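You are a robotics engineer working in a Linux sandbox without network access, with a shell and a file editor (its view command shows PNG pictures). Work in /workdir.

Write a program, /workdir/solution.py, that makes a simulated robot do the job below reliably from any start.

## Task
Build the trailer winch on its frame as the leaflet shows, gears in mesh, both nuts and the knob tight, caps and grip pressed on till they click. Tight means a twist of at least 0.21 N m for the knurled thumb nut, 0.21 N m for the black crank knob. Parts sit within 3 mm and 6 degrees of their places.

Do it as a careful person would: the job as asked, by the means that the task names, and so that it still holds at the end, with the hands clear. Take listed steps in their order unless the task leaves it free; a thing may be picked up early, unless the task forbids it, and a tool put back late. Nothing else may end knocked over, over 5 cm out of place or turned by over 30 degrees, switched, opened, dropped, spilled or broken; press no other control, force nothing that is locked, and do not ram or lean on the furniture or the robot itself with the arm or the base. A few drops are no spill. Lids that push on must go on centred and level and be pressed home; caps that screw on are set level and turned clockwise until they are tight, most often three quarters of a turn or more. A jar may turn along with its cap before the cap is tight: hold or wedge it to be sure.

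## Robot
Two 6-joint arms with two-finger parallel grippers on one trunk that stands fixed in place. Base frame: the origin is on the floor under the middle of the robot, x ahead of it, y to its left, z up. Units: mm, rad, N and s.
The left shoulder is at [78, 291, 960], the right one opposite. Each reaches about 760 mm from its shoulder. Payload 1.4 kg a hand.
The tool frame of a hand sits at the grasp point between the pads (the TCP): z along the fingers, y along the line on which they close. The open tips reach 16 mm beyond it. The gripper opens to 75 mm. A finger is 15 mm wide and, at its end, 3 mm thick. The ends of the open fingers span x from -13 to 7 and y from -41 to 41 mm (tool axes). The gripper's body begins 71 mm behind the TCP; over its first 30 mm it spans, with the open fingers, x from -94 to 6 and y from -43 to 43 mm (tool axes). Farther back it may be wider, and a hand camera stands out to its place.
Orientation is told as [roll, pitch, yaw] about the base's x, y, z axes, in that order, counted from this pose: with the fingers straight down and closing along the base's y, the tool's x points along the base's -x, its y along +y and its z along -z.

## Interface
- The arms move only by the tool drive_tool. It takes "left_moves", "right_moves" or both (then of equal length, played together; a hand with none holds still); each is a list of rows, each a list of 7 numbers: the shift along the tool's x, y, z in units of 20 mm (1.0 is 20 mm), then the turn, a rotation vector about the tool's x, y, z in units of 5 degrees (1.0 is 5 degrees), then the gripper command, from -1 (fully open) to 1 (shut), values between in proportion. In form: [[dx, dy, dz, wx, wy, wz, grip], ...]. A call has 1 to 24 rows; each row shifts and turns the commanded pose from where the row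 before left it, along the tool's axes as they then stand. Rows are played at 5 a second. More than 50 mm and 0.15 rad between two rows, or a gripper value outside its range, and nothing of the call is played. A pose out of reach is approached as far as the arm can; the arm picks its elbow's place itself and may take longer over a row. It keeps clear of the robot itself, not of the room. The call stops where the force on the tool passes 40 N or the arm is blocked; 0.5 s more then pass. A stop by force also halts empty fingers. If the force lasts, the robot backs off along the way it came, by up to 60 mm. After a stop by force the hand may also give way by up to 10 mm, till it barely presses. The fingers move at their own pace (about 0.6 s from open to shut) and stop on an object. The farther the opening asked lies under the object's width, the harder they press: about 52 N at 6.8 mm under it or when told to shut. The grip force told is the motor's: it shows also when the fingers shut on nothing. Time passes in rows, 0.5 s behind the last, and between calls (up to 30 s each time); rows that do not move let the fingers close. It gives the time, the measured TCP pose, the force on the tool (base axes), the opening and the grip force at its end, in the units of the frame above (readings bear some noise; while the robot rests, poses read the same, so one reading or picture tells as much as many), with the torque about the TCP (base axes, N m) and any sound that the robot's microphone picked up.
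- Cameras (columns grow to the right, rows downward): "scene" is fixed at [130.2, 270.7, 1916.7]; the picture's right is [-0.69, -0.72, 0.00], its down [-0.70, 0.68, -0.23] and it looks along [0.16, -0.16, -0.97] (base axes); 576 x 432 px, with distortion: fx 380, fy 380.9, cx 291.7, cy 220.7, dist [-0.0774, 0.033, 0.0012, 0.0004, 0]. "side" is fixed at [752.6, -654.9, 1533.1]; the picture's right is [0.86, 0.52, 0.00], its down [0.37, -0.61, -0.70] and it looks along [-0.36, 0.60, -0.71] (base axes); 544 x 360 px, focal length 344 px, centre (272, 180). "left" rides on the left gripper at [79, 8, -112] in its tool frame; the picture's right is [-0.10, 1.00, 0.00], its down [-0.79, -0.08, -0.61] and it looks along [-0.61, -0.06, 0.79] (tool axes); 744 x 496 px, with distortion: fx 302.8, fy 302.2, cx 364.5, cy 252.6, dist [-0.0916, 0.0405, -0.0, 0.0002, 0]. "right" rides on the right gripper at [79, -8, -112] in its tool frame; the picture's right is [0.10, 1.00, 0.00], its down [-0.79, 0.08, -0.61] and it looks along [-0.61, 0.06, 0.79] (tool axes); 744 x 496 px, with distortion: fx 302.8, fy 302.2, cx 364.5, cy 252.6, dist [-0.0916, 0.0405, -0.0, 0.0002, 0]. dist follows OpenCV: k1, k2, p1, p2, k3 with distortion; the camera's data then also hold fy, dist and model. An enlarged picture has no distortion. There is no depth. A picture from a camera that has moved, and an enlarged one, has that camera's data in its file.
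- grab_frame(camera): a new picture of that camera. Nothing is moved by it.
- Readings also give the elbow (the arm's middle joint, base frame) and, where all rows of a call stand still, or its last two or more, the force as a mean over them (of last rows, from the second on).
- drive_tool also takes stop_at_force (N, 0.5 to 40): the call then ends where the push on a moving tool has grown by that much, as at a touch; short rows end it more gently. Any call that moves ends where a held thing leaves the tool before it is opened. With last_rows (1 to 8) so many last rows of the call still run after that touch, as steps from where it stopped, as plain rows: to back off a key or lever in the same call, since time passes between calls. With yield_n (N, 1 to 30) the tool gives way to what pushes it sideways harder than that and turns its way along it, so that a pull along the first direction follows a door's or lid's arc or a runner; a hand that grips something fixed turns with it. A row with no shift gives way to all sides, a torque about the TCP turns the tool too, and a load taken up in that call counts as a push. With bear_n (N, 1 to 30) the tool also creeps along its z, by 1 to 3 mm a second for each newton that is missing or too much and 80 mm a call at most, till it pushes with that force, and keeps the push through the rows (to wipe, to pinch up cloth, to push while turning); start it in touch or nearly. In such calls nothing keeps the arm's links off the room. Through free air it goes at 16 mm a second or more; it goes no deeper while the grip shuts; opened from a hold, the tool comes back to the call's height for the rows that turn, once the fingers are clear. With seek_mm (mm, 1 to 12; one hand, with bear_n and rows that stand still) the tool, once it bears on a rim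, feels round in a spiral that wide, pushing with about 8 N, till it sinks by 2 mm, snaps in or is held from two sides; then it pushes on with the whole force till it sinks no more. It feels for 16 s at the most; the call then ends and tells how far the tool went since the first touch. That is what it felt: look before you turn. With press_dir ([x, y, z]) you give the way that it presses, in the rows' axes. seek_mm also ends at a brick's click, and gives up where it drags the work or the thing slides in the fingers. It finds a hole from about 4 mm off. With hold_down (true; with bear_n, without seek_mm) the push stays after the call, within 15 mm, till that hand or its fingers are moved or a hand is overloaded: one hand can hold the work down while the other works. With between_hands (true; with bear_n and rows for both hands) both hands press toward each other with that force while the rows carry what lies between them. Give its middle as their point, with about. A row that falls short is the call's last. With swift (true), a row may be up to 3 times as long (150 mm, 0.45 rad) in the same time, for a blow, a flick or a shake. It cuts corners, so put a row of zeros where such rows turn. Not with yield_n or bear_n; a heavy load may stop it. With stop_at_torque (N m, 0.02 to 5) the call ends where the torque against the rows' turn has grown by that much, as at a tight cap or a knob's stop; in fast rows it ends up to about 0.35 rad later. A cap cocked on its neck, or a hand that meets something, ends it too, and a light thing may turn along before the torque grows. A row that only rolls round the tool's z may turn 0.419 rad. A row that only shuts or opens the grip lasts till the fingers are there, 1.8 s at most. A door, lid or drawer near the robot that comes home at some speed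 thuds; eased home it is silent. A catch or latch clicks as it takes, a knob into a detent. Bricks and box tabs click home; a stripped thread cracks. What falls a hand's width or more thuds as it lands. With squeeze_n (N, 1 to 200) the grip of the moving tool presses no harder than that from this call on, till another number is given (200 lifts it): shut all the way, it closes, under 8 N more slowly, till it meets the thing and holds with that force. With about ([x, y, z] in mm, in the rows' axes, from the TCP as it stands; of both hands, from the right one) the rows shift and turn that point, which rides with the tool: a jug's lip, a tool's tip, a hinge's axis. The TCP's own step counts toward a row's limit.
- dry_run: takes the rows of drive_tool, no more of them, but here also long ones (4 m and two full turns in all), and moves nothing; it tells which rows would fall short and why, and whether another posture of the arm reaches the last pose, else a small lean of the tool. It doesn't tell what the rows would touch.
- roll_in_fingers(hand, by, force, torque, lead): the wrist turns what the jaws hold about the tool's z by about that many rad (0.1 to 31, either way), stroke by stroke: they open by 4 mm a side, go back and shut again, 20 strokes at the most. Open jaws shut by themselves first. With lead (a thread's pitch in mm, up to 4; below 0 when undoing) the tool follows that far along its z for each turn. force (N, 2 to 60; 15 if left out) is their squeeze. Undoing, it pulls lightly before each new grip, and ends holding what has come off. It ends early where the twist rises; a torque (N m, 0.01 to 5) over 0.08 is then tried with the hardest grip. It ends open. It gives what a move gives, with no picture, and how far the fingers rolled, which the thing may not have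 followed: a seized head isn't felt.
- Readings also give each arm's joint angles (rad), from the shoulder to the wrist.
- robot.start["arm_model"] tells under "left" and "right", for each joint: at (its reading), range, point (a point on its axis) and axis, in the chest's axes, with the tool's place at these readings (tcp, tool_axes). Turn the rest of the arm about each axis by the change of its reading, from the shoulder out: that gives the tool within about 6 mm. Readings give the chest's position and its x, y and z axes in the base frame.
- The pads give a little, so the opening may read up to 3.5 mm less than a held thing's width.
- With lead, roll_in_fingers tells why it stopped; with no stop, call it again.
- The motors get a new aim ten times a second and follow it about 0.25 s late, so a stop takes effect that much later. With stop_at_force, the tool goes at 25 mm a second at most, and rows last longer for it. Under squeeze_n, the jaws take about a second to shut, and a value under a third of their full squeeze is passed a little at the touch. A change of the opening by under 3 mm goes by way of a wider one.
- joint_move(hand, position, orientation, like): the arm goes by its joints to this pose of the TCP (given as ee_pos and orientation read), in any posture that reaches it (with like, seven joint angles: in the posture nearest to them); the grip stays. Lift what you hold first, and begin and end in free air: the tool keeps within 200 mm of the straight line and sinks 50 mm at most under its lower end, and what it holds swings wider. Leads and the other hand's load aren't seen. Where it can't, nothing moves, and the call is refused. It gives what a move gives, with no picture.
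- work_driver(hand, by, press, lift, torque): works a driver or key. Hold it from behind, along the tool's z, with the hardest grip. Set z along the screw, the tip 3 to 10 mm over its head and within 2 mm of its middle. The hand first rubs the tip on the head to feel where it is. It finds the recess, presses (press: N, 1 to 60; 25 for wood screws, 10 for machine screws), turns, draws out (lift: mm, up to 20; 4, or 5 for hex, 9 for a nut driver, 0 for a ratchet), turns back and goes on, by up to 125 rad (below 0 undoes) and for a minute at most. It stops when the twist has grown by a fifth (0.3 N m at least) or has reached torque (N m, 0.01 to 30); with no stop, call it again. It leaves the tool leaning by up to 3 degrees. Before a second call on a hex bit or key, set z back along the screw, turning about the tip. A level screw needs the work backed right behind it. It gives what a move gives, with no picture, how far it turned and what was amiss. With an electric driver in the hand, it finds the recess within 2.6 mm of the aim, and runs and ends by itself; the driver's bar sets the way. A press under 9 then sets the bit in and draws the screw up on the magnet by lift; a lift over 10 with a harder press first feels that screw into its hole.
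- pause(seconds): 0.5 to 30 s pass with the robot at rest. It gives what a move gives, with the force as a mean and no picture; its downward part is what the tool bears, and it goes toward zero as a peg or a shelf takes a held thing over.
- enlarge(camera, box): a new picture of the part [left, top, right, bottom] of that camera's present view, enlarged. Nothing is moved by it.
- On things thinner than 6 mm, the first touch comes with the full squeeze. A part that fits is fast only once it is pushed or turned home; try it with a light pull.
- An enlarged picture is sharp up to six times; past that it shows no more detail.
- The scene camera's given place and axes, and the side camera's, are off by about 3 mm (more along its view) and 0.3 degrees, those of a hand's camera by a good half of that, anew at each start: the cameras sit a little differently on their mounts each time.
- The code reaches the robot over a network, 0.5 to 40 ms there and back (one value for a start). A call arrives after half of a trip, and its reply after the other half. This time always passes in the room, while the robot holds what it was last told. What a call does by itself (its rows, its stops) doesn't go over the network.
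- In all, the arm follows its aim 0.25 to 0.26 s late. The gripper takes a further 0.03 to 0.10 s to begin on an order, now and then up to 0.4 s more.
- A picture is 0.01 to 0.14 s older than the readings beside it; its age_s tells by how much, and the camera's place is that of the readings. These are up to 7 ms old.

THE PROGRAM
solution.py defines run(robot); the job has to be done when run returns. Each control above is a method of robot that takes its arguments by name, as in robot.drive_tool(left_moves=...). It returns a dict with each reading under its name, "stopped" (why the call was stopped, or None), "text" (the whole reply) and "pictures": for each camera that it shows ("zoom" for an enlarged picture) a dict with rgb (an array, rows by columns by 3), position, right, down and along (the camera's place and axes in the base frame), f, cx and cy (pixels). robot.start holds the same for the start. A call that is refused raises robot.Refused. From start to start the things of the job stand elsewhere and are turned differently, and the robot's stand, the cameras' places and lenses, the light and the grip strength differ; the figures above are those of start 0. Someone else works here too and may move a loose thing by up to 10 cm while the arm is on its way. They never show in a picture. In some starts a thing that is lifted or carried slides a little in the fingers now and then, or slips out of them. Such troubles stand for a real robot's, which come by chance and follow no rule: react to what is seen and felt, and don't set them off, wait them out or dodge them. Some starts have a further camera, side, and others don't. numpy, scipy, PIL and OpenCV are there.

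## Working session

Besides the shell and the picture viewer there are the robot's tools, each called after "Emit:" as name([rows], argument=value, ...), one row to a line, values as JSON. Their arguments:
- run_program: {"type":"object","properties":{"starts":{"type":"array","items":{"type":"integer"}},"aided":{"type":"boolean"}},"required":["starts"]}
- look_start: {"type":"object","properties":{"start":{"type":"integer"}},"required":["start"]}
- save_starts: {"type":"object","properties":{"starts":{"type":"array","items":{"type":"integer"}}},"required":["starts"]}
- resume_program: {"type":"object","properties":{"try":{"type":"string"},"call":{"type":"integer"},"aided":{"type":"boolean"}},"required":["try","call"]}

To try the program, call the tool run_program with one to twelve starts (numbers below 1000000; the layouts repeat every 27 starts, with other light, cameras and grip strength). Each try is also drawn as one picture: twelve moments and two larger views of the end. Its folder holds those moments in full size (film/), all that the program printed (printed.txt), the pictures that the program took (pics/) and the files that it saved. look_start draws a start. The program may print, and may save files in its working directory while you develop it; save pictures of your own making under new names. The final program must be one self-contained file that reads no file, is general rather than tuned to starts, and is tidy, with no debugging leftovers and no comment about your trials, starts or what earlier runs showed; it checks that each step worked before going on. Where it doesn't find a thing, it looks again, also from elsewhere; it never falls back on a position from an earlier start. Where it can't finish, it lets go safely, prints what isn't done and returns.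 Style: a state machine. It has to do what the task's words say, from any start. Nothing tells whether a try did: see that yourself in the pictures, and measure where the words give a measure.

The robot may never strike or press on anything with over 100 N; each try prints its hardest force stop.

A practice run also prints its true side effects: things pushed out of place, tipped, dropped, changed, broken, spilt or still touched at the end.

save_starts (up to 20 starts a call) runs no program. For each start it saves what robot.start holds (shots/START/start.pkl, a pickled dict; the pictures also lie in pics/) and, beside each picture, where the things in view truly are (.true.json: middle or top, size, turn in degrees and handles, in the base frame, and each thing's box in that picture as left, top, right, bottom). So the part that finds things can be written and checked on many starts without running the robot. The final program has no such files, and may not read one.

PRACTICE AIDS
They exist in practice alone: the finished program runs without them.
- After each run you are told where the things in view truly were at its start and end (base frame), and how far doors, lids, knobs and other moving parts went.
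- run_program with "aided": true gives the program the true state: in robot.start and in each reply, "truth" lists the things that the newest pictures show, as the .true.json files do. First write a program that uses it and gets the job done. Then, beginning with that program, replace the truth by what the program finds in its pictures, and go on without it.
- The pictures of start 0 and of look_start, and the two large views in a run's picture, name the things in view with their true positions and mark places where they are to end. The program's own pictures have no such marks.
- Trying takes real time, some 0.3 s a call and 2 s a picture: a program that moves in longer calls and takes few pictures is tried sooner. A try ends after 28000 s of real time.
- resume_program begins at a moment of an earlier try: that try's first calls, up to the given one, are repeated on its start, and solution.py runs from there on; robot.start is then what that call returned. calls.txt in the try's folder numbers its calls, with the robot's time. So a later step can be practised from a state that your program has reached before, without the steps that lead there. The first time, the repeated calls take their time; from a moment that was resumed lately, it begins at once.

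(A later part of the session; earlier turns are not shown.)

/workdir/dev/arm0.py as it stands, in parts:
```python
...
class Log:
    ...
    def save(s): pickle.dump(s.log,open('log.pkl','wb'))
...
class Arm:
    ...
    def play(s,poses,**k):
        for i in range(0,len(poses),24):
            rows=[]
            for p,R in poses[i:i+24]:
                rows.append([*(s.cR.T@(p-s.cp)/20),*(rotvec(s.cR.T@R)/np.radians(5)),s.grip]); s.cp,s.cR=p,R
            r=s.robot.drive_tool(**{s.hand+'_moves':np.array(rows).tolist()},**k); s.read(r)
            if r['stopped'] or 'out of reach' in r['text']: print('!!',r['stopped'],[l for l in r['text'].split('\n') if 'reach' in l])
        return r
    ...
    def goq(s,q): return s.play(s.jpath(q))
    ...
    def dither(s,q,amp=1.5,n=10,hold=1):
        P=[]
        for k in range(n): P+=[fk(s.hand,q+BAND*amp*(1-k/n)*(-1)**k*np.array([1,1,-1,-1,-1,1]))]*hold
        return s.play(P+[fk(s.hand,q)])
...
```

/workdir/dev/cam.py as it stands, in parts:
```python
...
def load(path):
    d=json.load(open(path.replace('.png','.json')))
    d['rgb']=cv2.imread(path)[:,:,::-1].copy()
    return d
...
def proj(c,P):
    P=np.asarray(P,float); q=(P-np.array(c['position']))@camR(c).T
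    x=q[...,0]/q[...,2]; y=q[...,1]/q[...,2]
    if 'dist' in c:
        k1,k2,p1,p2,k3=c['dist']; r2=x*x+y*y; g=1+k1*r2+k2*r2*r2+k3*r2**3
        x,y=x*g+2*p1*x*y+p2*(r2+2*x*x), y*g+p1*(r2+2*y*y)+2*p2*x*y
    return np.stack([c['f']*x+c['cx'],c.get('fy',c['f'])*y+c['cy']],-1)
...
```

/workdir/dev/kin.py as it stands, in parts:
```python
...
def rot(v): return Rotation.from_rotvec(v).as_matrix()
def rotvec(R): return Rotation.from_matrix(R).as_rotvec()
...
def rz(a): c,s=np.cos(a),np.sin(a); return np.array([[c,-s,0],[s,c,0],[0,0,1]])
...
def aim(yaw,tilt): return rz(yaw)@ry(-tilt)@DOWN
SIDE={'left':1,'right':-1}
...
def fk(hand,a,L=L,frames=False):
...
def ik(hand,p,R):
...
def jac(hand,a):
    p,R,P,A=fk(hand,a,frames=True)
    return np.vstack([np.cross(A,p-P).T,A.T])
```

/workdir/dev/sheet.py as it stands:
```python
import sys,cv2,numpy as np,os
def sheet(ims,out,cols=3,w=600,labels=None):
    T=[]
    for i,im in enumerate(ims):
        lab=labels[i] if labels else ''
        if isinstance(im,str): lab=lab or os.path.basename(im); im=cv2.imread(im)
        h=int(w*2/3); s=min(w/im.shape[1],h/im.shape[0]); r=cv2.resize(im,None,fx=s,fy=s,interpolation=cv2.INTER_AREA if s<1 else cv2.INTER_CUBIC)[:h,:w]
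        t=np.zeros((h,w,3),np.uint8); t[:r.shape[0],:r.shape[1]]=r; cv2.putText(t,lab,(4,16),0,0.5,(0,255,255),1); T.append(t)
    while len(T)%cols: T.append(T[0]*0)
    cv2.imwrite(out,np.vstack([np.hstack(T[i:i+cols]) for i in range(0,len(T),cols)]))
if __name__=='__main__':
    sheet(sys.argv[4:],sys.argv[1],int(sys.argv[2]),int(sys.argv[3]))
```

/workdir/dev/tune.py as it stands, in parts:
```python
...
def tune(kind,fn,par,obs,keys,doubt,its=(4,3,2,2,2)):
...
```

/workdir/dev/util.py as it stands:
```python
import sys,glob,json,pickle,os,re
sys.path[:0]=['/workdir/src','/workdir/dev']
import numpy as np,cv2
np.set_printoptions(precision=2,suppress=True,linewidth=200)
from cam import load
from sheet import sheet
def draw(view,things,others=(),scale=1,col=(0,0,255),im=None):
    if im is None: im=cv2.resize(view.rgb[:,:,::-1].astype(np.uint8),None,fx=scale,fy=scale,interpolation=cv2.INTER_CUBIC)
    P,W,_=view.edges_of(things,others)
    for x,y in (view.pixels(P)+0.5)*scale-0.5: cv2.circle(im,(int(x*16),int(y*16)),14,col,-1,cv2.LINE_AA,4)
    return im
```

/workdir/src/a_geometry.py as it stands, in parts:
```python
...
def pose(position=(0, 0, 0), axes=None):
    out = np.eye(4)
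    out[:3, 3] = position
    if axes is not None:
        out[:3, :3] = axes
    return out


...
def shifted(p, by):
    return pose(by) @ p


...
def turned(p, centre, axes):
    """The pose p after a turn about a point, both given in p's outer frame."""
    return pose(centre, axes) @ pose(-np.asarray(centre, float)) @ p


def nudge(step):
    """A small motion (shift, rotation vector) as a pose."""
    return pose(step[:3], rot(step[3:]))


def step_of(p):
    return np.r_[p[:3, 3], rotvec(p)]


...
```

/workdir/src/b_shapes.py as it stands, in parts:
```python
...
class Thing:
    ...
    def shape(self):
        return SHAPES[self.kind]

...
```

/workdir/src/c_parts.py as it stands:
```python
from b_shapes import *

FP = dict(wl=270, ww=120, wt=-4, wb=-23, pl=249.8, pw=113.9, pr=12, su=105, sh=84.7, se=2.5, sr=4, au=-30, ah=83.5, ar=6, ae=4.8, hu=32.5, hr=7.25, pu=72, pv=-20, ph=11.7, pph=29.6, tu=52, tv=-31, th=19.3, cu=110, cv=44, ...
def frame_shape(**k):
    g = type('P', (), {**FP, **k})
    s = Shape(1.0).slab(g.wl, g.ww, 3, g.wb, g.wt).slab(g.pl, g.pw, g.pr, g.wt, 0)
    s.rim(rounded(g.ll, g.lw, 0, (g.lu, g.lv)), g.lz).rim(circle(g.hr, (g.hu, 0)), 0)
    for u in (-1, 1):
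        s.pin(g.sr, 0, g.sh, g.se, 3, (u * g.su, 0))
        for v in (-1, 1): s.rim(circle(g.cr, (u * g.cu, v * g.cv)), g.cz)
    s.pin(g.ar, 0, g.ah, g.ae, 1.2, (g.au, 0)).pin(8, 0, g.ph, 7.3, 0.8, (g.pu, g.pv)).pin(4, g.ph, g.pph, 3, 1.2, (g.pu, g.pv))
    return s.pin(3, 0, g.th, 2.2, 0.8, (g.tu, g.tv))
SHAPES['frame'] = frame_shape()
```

```bash
cd /workdir; cat > dev/t4.py <<'E'
from util import *
from d_vision import *
import kin
from scipy.optimize import least_squares
D=pickle.load(open('dev/t3.pkl','rb'))
def tau(h,q):
    p,R,P,A=kin.fk(h,q,frames=True)
    ms=[(1.2,(P[1]+P[2])/2,1),(1.0,(P[2]+P[3])/2,2),(0.45,(P[3]+P[4])/2,3),(0.4,P[4]+R[:,2]*20,4),(0.6,P[4]+R[:,2]*80,5)]
    return np.array([sum(m*9.81e-3*np.cross(c-P[j],-UP)@A[j] for m,c,l in ms if l>=j) for j in range(6)])
for name,sg in [('off',[.1]*6+[1e-7]*4+[3]*3+[.004]*3+[8]*3+[1e-6]*2+[1e-4]*3),('grav',[.1]*6+[.01]*4+[3]*3+[.004]*3+[8]*3+[1e-6]*2+[1e-4]*3),('all',[.1]*6+[.01]*4+[3]*3+[.004]*3+[8]*3+[.01]*2+[3]*3)]:
  sg=np.array(sg); print(name)
  for (s,h),L in D.items():
    M=pose(np.mean([(inv(l[0])@l[1])[:3,3] for l in L],0),(inv(L[0][0])@L[0][1])[:3,:3]); M=M@nudge(np.mean([step_of(inv(M)@inv(l[0])@l[1]) for l in L],0))
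    Q=[kin.ik(h,*(lambda T:(T[:3,3],T[:3,:3]))(l[1]@inv(M))) for l in L]; G=[tau(h,q) for q in Q]
    def res(y,raw=False):
        x=y*sg; o=[]
        for q,g,l in zip(Q,G,L):
            Ls=np.array(kin.L); Ls[[1,2,4]]+=x[21:24]
            T=pose(*kin.fk(h,q+x[:6]+np.r_[0,x[6:10],0]*g,Ls)); T=shifted(turned(T,(60,300*kin.SIDE[h],900),rot([*x[19:21],0])),x[16:19])
            Tt=l[2]@inv(M@nudge(x[10:16])); o.append(np.r_[Tt[:3,3]-T[:3,3],rotvec(inv(T)@Tt)*200])
        return np.array(o) if raw else np.r_[np.ravel(o)/0.3,y]
    r=least_squares(res,np.zeros(len(sg)),loss='soft_l1',f_scale=2); x=r.x*sg; e=res(r.x,True)
    print(s,h[0],len(L),'rms',1.48*np.median(abs(e),0),'off',x[:6]/DEG,*(['c',x[6:10]*1000,'m',x[10:13],'b',x[16:19]] if name=='grav' else [x[19:21]/DEG,x[21:]] if name=='all' else []))
E
OMP_NUM_THREADS=1 python3 dev/t4.py
```

```text
off
0 l 22 rms [0.39 0.53 0.45 0.74 0.4  0.35] off [ 0.13  0.39 -0.15 -0.52  0.51 -0.09]
0 r 23 rms [0.61 0.67 0.68 0.46 0.57 0.46] off [ 0.    0.59 -0.34  3.14 -0.2  -1.72]
1 l 25 rms [0.48 0.71 1.01 0.45 0.55 0.53] off [-0.17  0.34 -0.21  3.1   0.28 -0.15]
1 r 13 rms [0.6  0.51 0.64 0.34 0.36 0.09] off [ 0.05  1.06 -0.22 -5.03 -0.28 -5.75]
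2 l 23 rms [0.45 0.3  0.76 0.53 0.39 0.24] off [ 0.01  0.13 -0.18 -3.8   0.11 -1.82]
2 r 22 rms [0.44 0.62 1.03 0.79 0.6  0.71] off [-0.57  0.17  0.13  1.25  1.85  2.14]
3 l 25 rms [0.6  0.89 0.87 0.46 0.22 0.45] off [-0.72  0.42 -0.19  2.15  2.53  0.54]
3 r 18 rms [0.44 0.4  0.35 0.32 0.27 0.21] off [ 0.07  0.47 -1.18 -5.21  0.12  2.63]
grav
0 l 22 rms [0.3  0.49 0.42 0.58 0.4  0.35] off [ 0.04 -0.32  0.68 -0.38  0.52 -0.18] c [ 0.71 -2.48  5.63  3.12] m [-2.53  1.76 -3.12] b [-2.22 -0.07 -1.04]
0 r 23 rms [0.43 0.67 0.57 0.3  0.32 0.43] off [ 0.08 -1.27  0.34  3.44 -0.29 -1.65] c [ 1.62 -1.2   8.29 14.48] m [ 2.42  0.69 -1.24] b [12.94  2.95 -9.58]
1 l 25 rms [0.55 0.48 0.65 0.5  0.37 0.49] off [-0.15 -0.48 -1.54  3.25  0.27 -0.13] c [0.84 4.56 4.73 6.96] m [-1.12  1.33 -0.64] b [13.17 -1.03 -6.66]
1 r 13 rms [0.4  0.69 0.38 0.14 0.24 0.21] off [-0.04 -0.32  0.56 -4.83 -0.17 -5.84] c [ 1.24 -1.84 10.66 12.29] m [ 1.59 -0.7   0.  ] b [-18.96   3.74   2.03]
2 l 23 rms [0.34 0.36 0.58 0.37 0.36 0.2 ] off [ 0.02 -0.97 -0.13 -3.52  0.04 -1.8 ] c [1.15 0.06 6.2  7.33] m [-0.85 -0.13 -3.14] b [-21.52   6.28  -2.52]
2 r 22 rms [0.35 0.54 1.09 0.55 0.56 0.66] off [-0.57 -0.85  0.87  1.48  1.9   2.14] c [ 1.2  -2.31  9.13 23.27] m [ 0.22 -0.54 -3.01] b [-0.69  1.59 -6.34]
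3 l 25 rms [0.51 0.68 0.63 0.59 0.39 0.37] off [-0.72 -0.87  0.41  2.53  2.5   0.53] c [ 1.2  -2.48 12.67 -3.18] m [ 0.17 -0.63 -1.89] b [ 6.2  -3.67 -6.03]
3 r 18 rms [0.39 0.5  0.32 0.25 0.18 0.17] off [ 0.04 -0.41 -0.6  -4.94  0.09  2.6 ] c [ 0.79 -1.85  7.31 14.84] m [ 2.06  0.2  -2.35] b [-31.09  -5.36  -4.57]
all
0 l 22 rms [0.24 0.49 0.16 0.18 0.31 0.22] off [ 0.08  0.95  0.7  -0.62  0.2  -0.24] [-0.02 -1.02] [-0.9  -0.18 -2.11]
0 r 23 rms [0.49 0.49 0.21 0.17 0.11 0.27] off [ 0.   -0.15  0.12  3.01  0.55 -1.35] [-0.21 -0.96] [-1.43 -1.8  -0.69]
1 l 25 rms [0.5  0.47 0.34 0.18 0.21 0.25] off [-0.14  0.99 -0.14  2.98 -0.29 -0.29] [-0.05 -1.11] [-0.16 -1.26 -0.98]
1 r 13 rms [0.25 0.39 0.23 0.09 0.12 0.15] off [-0.1  -0.2  -0.08 -5.05  0.14 -5.69] [-0.7   0.33] [-0.27  0.42 -3.03]
2 l 23 rms [0.33 0.29 0.3  0.2  0.19 0.15] off [ 0.02  0.13 -0.02 -3.7  -0.25 -1.98] [ 0.03 -0.53] [-0.9  -1.36 -1.78]
2 r 22 rms [0.31 0.37 0.21 0.17 0.13 0.24] off [-0.69  0.45 -0.1   1.04  2.86  2.37] [-0.26 -1.32] [-0.69 -0.74  1.42]
3 l 25 rms [0.57 0.37 0.35 0.14 0.33 0.41] off [-0.69  1.21  0.09  2.34  1.92  0.37] [-0.   -1.24] [-0.25 -0.73 -4.9 ]
3 r 18 rms [0.31 0.65 0.19 0.19 0.12 0.16] off [ 0.06  0.02 -0.4  -5.16  0.33  2.75] [-0.19 -0.2 ] [-1.54 -1.56 -2.3 ]
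```

```bash
cd /workdir
cat > solution.py <<'E'
import sys,os
sys.path.insert(0,'/workdir/dev')
from arm0 import *
from cam import *
def zoom(robot,name,c,P,half):
    u,v=proj(c,P); H,W=c['rgb'].shape[:2]; hw,hh=half,half*H/W
    u=np.clip(u,hw,W-hw); v=np.clip(v,hh,H-hh)
    return robot.enlarge(camera=name,box=[int(u-hw),int(v-hh),int(u+hw),int(v+hh)])
def run(robot):
    s=int(os.getcwd().split('start')[-1])
    robot=Log(robot); arms={h:Arm(robot,h) for h in SIDE}; sc=robot.start['pictures']['scene']
    out=open('out.txt','w')
    def park(A): A.goq(np.array([SIDE[A.hand]*1.5,0.05,1.68,1.4,0,0]))
    for h,A in arms.items():
        A.goq(ik(h,np.array([420,520.*SIDE[h]+100,930]),aim(0,0.0)))
        for g in (-1,-0.3,0.4,0.95):
            A.grip=g; A.play([(A.cp,A.cR)]*4); robot.enlarge(camera=h,box=[240,170,500,344])
        A.grip=-1
        park(A)
    A=arms['left']; p=np.array([520,50,1000.]) if s==2 else np.array([620,60,1000.])
    b=np.arctan2(p[1]-300,p[0]-60)
    for roll,g in ((0,-1),(0,0.2),(0,0.95),(np.pi/2,0.95),(-np.pi/2,0.95)):
        R=aim(b,np.pi/2)@rz(roll); A.grip=g; A.goq(ik('left',p,R)); A.dither(A.cq); zoom(robot,'scene',sc,p-R[:,2]*110,90); zoom(robot,'scene',sc,p-R[:,2]*50,48)
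    rng=np.random.default_rng(s)
    for mode in ('dither','step'):
        bias=np.zeros(6)
        for i in range(7):
            p=np.array([450,150,950])+rng.uniform(-1,1,3)*[60,100,20]; R=aim(-0.3,0.5); q=ik('left',p,R)
            A.goq(q); A.dither(q+bias); E=[A.p-p]
            for k in range(4):
                qm=ik('left',A.p,A.R); e=q-qm
                if mode=='dither':
                    bias+=0.7*e; A.dither(q+bias,1.4,6)
                else:
                    J=jac('left',qm)[:2][:,[3,4]]; d=np.linalg.solve(J,(p-A.p)[:2]); c=qm+0
                    if k==0: ex=np.zeros(2); last=np.zeros(2)
                    go=abs(d)>0.001; ex=np.where(np.sign(d)==last,ex+0.0015,0); last=np.sign(d)*go
                    c[3:5]+=go*(d+np.sign(d)*(np.array([0.009,0.008])+ex))
                    A.play([fk('left',c)]*2+[fk('left',qm+np.r_[0,0,0,d,0])])
                E.append(A.p-p)
            print(mode,*[x.round(1) for x in E],file=out)
    robot.save()
E
```

```text
(no output)
```

Emit:
run_program(starts=[1,2], aided=true)

```text
start 1: the program crashed; ended at 0 s after 0 calls; force stops 0; side effects: none; picture: runs/009_start1/film.png
truly, at the start (base frame, mm): nylon thrust washer middle [352.0, 271.0, 760.0], turned -95.0 degrees; nylon thrust washer middle [347.0, 215.0, 760.0], turned -95.0 degrees; geared strap drum middle [343.0, 65.0, 765.0], turned -62.0 degrees; drum cheek middle [681.0, 391.0, 746.0], turned 65.0 degrees; pinion shaft middle [511.0, -220.0, 809.0], turned -80.0 degrees; ratchet ring middle [375.0, 466.0, 745.0], turned 110.0 degrees; red pawl middle [585.0, -145.0, 745.0], turned 159.0 degrees; spacer tube middle [328.0, -44.0, 775.0], turned -157.0 degrees; spacer tube middle [558.0, -380.0, 775.0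], turned -124.0 degrees; upper side plate middle [453.0, 294.0, 756.0], turned -80.0 degrees; bronze bush middle [358.0, 385.0, 746.0], turned -43.0 degrees; winch crank middle [381.0, -380.0, 765.0], turned 151.0 degrees; knurled thumb nut middle [446.0, -255.0, 747.0], turned 63.0 degrees; knurled thumb nut middle [616.0, -388.0, 747.0], turned -17.0 degrees; black crank knob middle [626.0, -233.0, 748.0], turned 72.0 degrees; yellow pawl cap middle [385.0, -451.0, 746.0], turned -26.0 degrees
truly, at the end (base frame, mm): nylon thrust washer middle [352.0, 271.0, 760.0], turned -95.0 degrees; nylon thrust washer middle [347.0, 215.0, 760.0], turned -95.0 degrees; geared strap drum middle [343.0, 65.0, 765.0], turned -62.0 degrees; drum cheek middle [681.0, 391.0, 746.0], turned 65.0 degrees; pinion shaft middle [511.0, -220.0, 809.0], turned -80.0 degrees; ratchet ring middle [375.0, 466.0, 745.0], turned 110.0 degrees; red pawl middle [585.0, -145.0, 745.0], turned 159.0 degrees; spacer tube middle [328.0, -44.0, 775.0], turned -157.0 degrees; spacer tube middle [558.0, -380.0, 775.0], turned -124.0 degrees; upper side plate middle [453.0, 294.0, 756.0], turned -80.0 degrees; bronze bush middle [358.0, 385.0, 746.0], turned -43.0 degrees; winch crank middle [381.0, -380.0, 765.0], turned 151.0 degrees; knurled thumb nut middle [446.0, -255.0, 747.0], turned 63.0 degrees; knurled thumb nut middle [616.0, -388.0, 747.0], turned -17.0 degrees; black crank knob middle [626.0, -233.0, 748.0], turned 72.0 degrees; yellow pawl cap middle [385.0, -451.0, 746.0], turned -26.0 degrees
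Traceback (most recent call last):
  File "solution.py", line 15, in run
    A.goq(ik(h,np.array([420,520.*SIDE[h]+100,930]),aim(0,0.0)))
    ~~~~~^^^^^^^^^^^^^^^^^^^^^^^^^^^^^^^^^^^^^^^^^^^^^^^^^^^^^^^
  File "/workdir/dev/arm0.py", line 33, in goq
    def goq(s,q): return s.play(s.jpath(q))
                                ~~~~~~~^^^
  File "/workdir/dev/arm0.py", line 31, in jpath
    P=[fk(s.hand,q0+(q-q0)*u) for u in t]
                     ~^~~
TypeError: unsupported operand type(s) for -: 'NoneType' and 'float'

start 2: the program crashed; ended at 0 s after 0 calls; force stops 0; side effects: none; picture: runs/009_start2/film.png
truly, at the start (base frame, mm): nylon thrust washer middle [319.0, 336.0, 760.0], turned -114.0 degrees; nylon thrust washer middle [297.0, 285.0, 760.0], turned -114.0 degrees; geared strap drum middle [299.0, 80.0, 765.0], turned -43.0 degrees; drum cheek middle [602.0, 244.0, 746.0], turned 99.0 degrees; pinion shaft middle [488.0, -184.0, 809.0], turned -80.0 degrees; ratchet ring middle [269.0, 429.0, 745.0], turned 118.0 degrees; red pawl middle [576.0, -211.0, 745.0], turned -48.0 degrees; spacer tube middle [429.0, -391.0, 775.0], turned -121.0 degrees; spacer tube middle [615.0, -331.0, 775.0], turned 117.0 degrees; upper side plate middle [417.0, 343.0, 756.0], turned -103.0 degrees; bronze bush middle [361.0, 545.0, 746.0], turned 120.0 degrees; winch crank middle [376.0, -228.0, 765.0], turned -68.0 degrees; knurled thumb nut middle [529.0, -78.0, 747.0], turned -178.0 degrees; knurled thumb nut middle [441.0, -340.0, 747.0], turned -167.0 degrees; black crank knob middle [546.0, -370.0, 748.0], turned 76.0 degrees; yellow pawl cap middle [573.0, -481.0, 746.0], turned -137.0 degrees
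truly, at the end (base frame, mm): nylon thrust washer middle [319.0, 336.0, 760.0], turned -114.0 degrees; nylon thrust washer middle [297.0, 285.0, 760.0], turned -114.0 degrees; geared strap drum middle [299.0, 80.0, 765.0], turned -43.0 degrees; drum cheek middle [602.0, 244.0, 746.0], turned 99.0 degrees; pinion shaft middle [488.0, -184.0, 809.0], turned -80.0 degrees; ratchet ring middle [269.0, 429.0, 745.0], turned 118.0 degrees; red pawl middle [576.0, -211.0, 745.0], turned -48.0 degrees; spacer tube middle [429.0, -391.0, 775.0], turned -121.0 degrees; spacer tube middle [615.0, -331.0, 775.0], turned 117.0 degrees; upper side plate middle [417.0, 343.0, 756.0], turned -103.0 degrees; bronze bush middle [361.0, 545.0, 746.0], turned 120.0 degrees; winch crank middle [376.0, -228.0, 765.0], turned -68.0 degrees; knurled thumb nut middle [529.0, -78.0, 747.0], turned -178.0 degrees; knurled thumb nut middle [441.0, -340.0, 747.0], turned -167.0 degrees; black crank knob middle [546.0, -370.0, 748.0], turned 76.0 degrees; yellow pawl cap middle [573.0, -481.0, 746.0], turned -137.0 degrees
Traceback (most recent call last):
  File "solution.py", line 15, in run
    A.goq(ik(h,np.array([420,520.*SIDE[h]+100,930]),aim(0,0.0)))
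    ~~~~~^^^^^^^^^^^^^^^^^^^^^^^^^^^^^^^^^^^^^^^^^^^^^^^^^^^^^^^
  File "/workdir/dev/arm0.py", line 33, in goq
    def goq(s,q): return s.play(s.jpath(q))
                                ~~~~~~~^^^
  File "/workdir/dev/arm0.py", line 31, in jpath
    P=[fk(s.hand,q0+(q-q0)*u) for u in t]
                     ~^~~
TypeError: unsupported operand type(s) for -: 'NoneType' and 'float'
```

```bash
cd /workdir; cat runs/009_start*/out.txt; Z=($(ls runs/009_start1/pics/*zoom.png)); python3 dev/sheet.py view/b.png 3 620 ${Z[0]} ${Z[2]} ${Z[7]} ${Z[8]} ${Z[12]} ${Z[14]}
```

```text
ls: cannot access 'runs/009_start1/pics/*zoom.png': No such file or directory
Traceback (most recent call last):
  File "/workdir/dev/sheet.py", line 12, in <module>
    sheet(sys.argv[4:],sys.argv[1],int(sys.argv[2]),int(sys.argv[3]))
    ~~~~~^^^^^^^^^^^^^^^^^^^^^^^^^^^^^^^^^^^^^^^^^^^^^^^^^^^^^^^^^^^^
  File "/workdir/dev/sheet.py", line 10, in sheet
    cv2.imwrite(out,np.vstack([np.hstack(T[i:i+cols]) for i in range(0,len(T),cols)]))
                    ~~~~~~~~~^^^^^^^^^^^^^^^^^^^^^^^^^^^^^^^^^^^^^^^^^^^^^^^^^^^^^^^^
ValueError: need at least one array to concatenate
```

View /workdir/view/b.png

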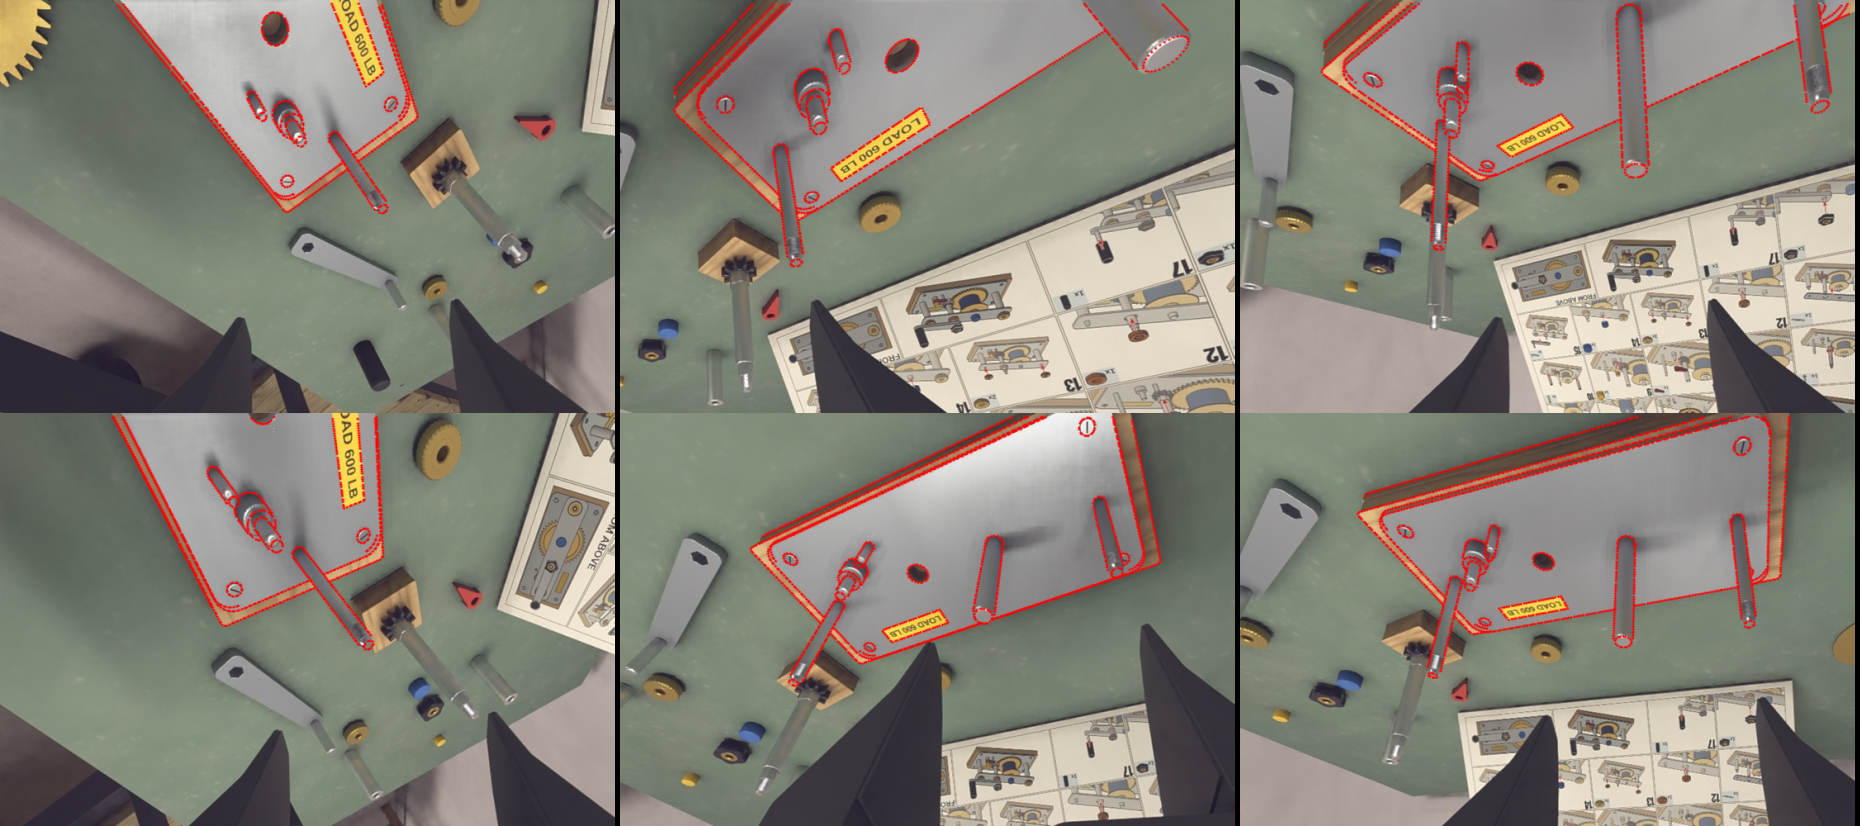

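```bash
cd /workdir && ls && ls runs dev src view && cat solution.py
```

```text
dev
pics
runs
shots
solution.py
src
start0
view
dev:
__pycache__
arm0.py
cam.py
kin.py
leaf.py
ortho.py
sheet.py
t1.pkl
t1.py
t2.py
t3.pkl
t3.py
t4.py
tune.py
util.py

runs:
003_start0
004_start0
005_start0
006_start0
006_start1
006_start2
006_start3
007_start0
007_start2
008_start0
008_start1
008_start2
008_start3
009_start1
009_start2

src:
a_geometry.py
b_shapes.py
c_parts.py
d_vision.py

view:
a.png
b.png
c.png
leaf.png
leaf2.png
import sys,os
sys.path.insert(0,'/workdir/dev')
from arm0 import *
from cam import *
def zoom(robot,name,c,P,half):
    u,v=proj(c,P); H,W=c['rgb'].shape[:2]; hw,hh=half,half*H/W
    u=np.clip(u,hw,W-hw); v=np.clip(v,hh,H-hh)
    return robot.enlarge(camera=name,box=[int(u-hw),int(v-hh),int(u+hw),int(v+hh)])
def run(robot):
    s=int(os.getcwd().split('start')[-1])
    robot=Log(robot); arms={h:Arm(robot,h) for h in SIDE}; sc=robot.start['pictures']['scene']
    out=open('out.txt','w')
    def park(A): A.goq(np.array([SIDE[A.hand]*1.5,0.05,1.68,1.4,0,0]))
    for h,A in arms.items():
        A.goq(ik(h,np.array([420,520.*SIDE[h]+100,930]),aim(0,0.0)))
        for g in (-1,-0.3,0.4,0.95):
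            A.grip=g; A.play([(A.cp,A.cR)]*4); robot.enlarge(camera=h,box=[240,170,500,344])
        A.grip=-1
        park(A)
    A=arms['left']; p=np.array([520,50,1000.]) if s==2 else np.array([620,60,1000.])
    b=np.arctan2(p[1]-300,p[0]-60)
    for roll,g in ((0,-1),(0,0.2),(0,0.95),(np.pi/2,0.95),(-np.pi/2,0.95)):
        R=aim(b,np.pi/2)@rz(roll); A.grip=g; A.goq(ik('left',p,R)); A.dither(A.cq); zoom(robot,'scene',sc,p-R[:,2]*110,90); zoom(robot,'scene',sc,p-R[:,2]*50,48)
    rng=np.random.default_rng(s)
    for mode in ('dither','step'):
        bias=np.zeros(6)
        for i in range(7):
            p=np.array([450,150,950])+rng.uniform(-1,1,3)*[60,100,20]; R=aim(-0.3,0.5); q=ik('left',p,R)
            A.goq(q); A.dither(q+bias); E=[A.p-p]
            for k in range(4):
                qm=ik('left',A.p,A.R); e=q-qm
                if mode=='dither':
                    bias+=0.7*e; A.dither(q+bias,1.4,6)
                else:
                    J=jac('left',qm)[:2][:,[3,4]]; d=np.linalg.solve(J,(p-A.p)[:2]); c=qm+0
                    if k==0: ex=np.zeros(2); last=np.zeros(2)
                    go=abs(d)>0.001; ex=np.where(np.sign(d)==last,ex+0.0015,0); last=np.sign(d)*go
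                    c[3:5]+=go*(d+np.sign(d)*(np.array([0.009,0.008])+ex))
                    A.play([fk('left',c)]*2+[fk('left',qm+np.r_[0,0,0,d,0])])
                E.append(A.p-p)
            print(mode,*[x.round(1) for x in E],file=out)
    robot.save()
```

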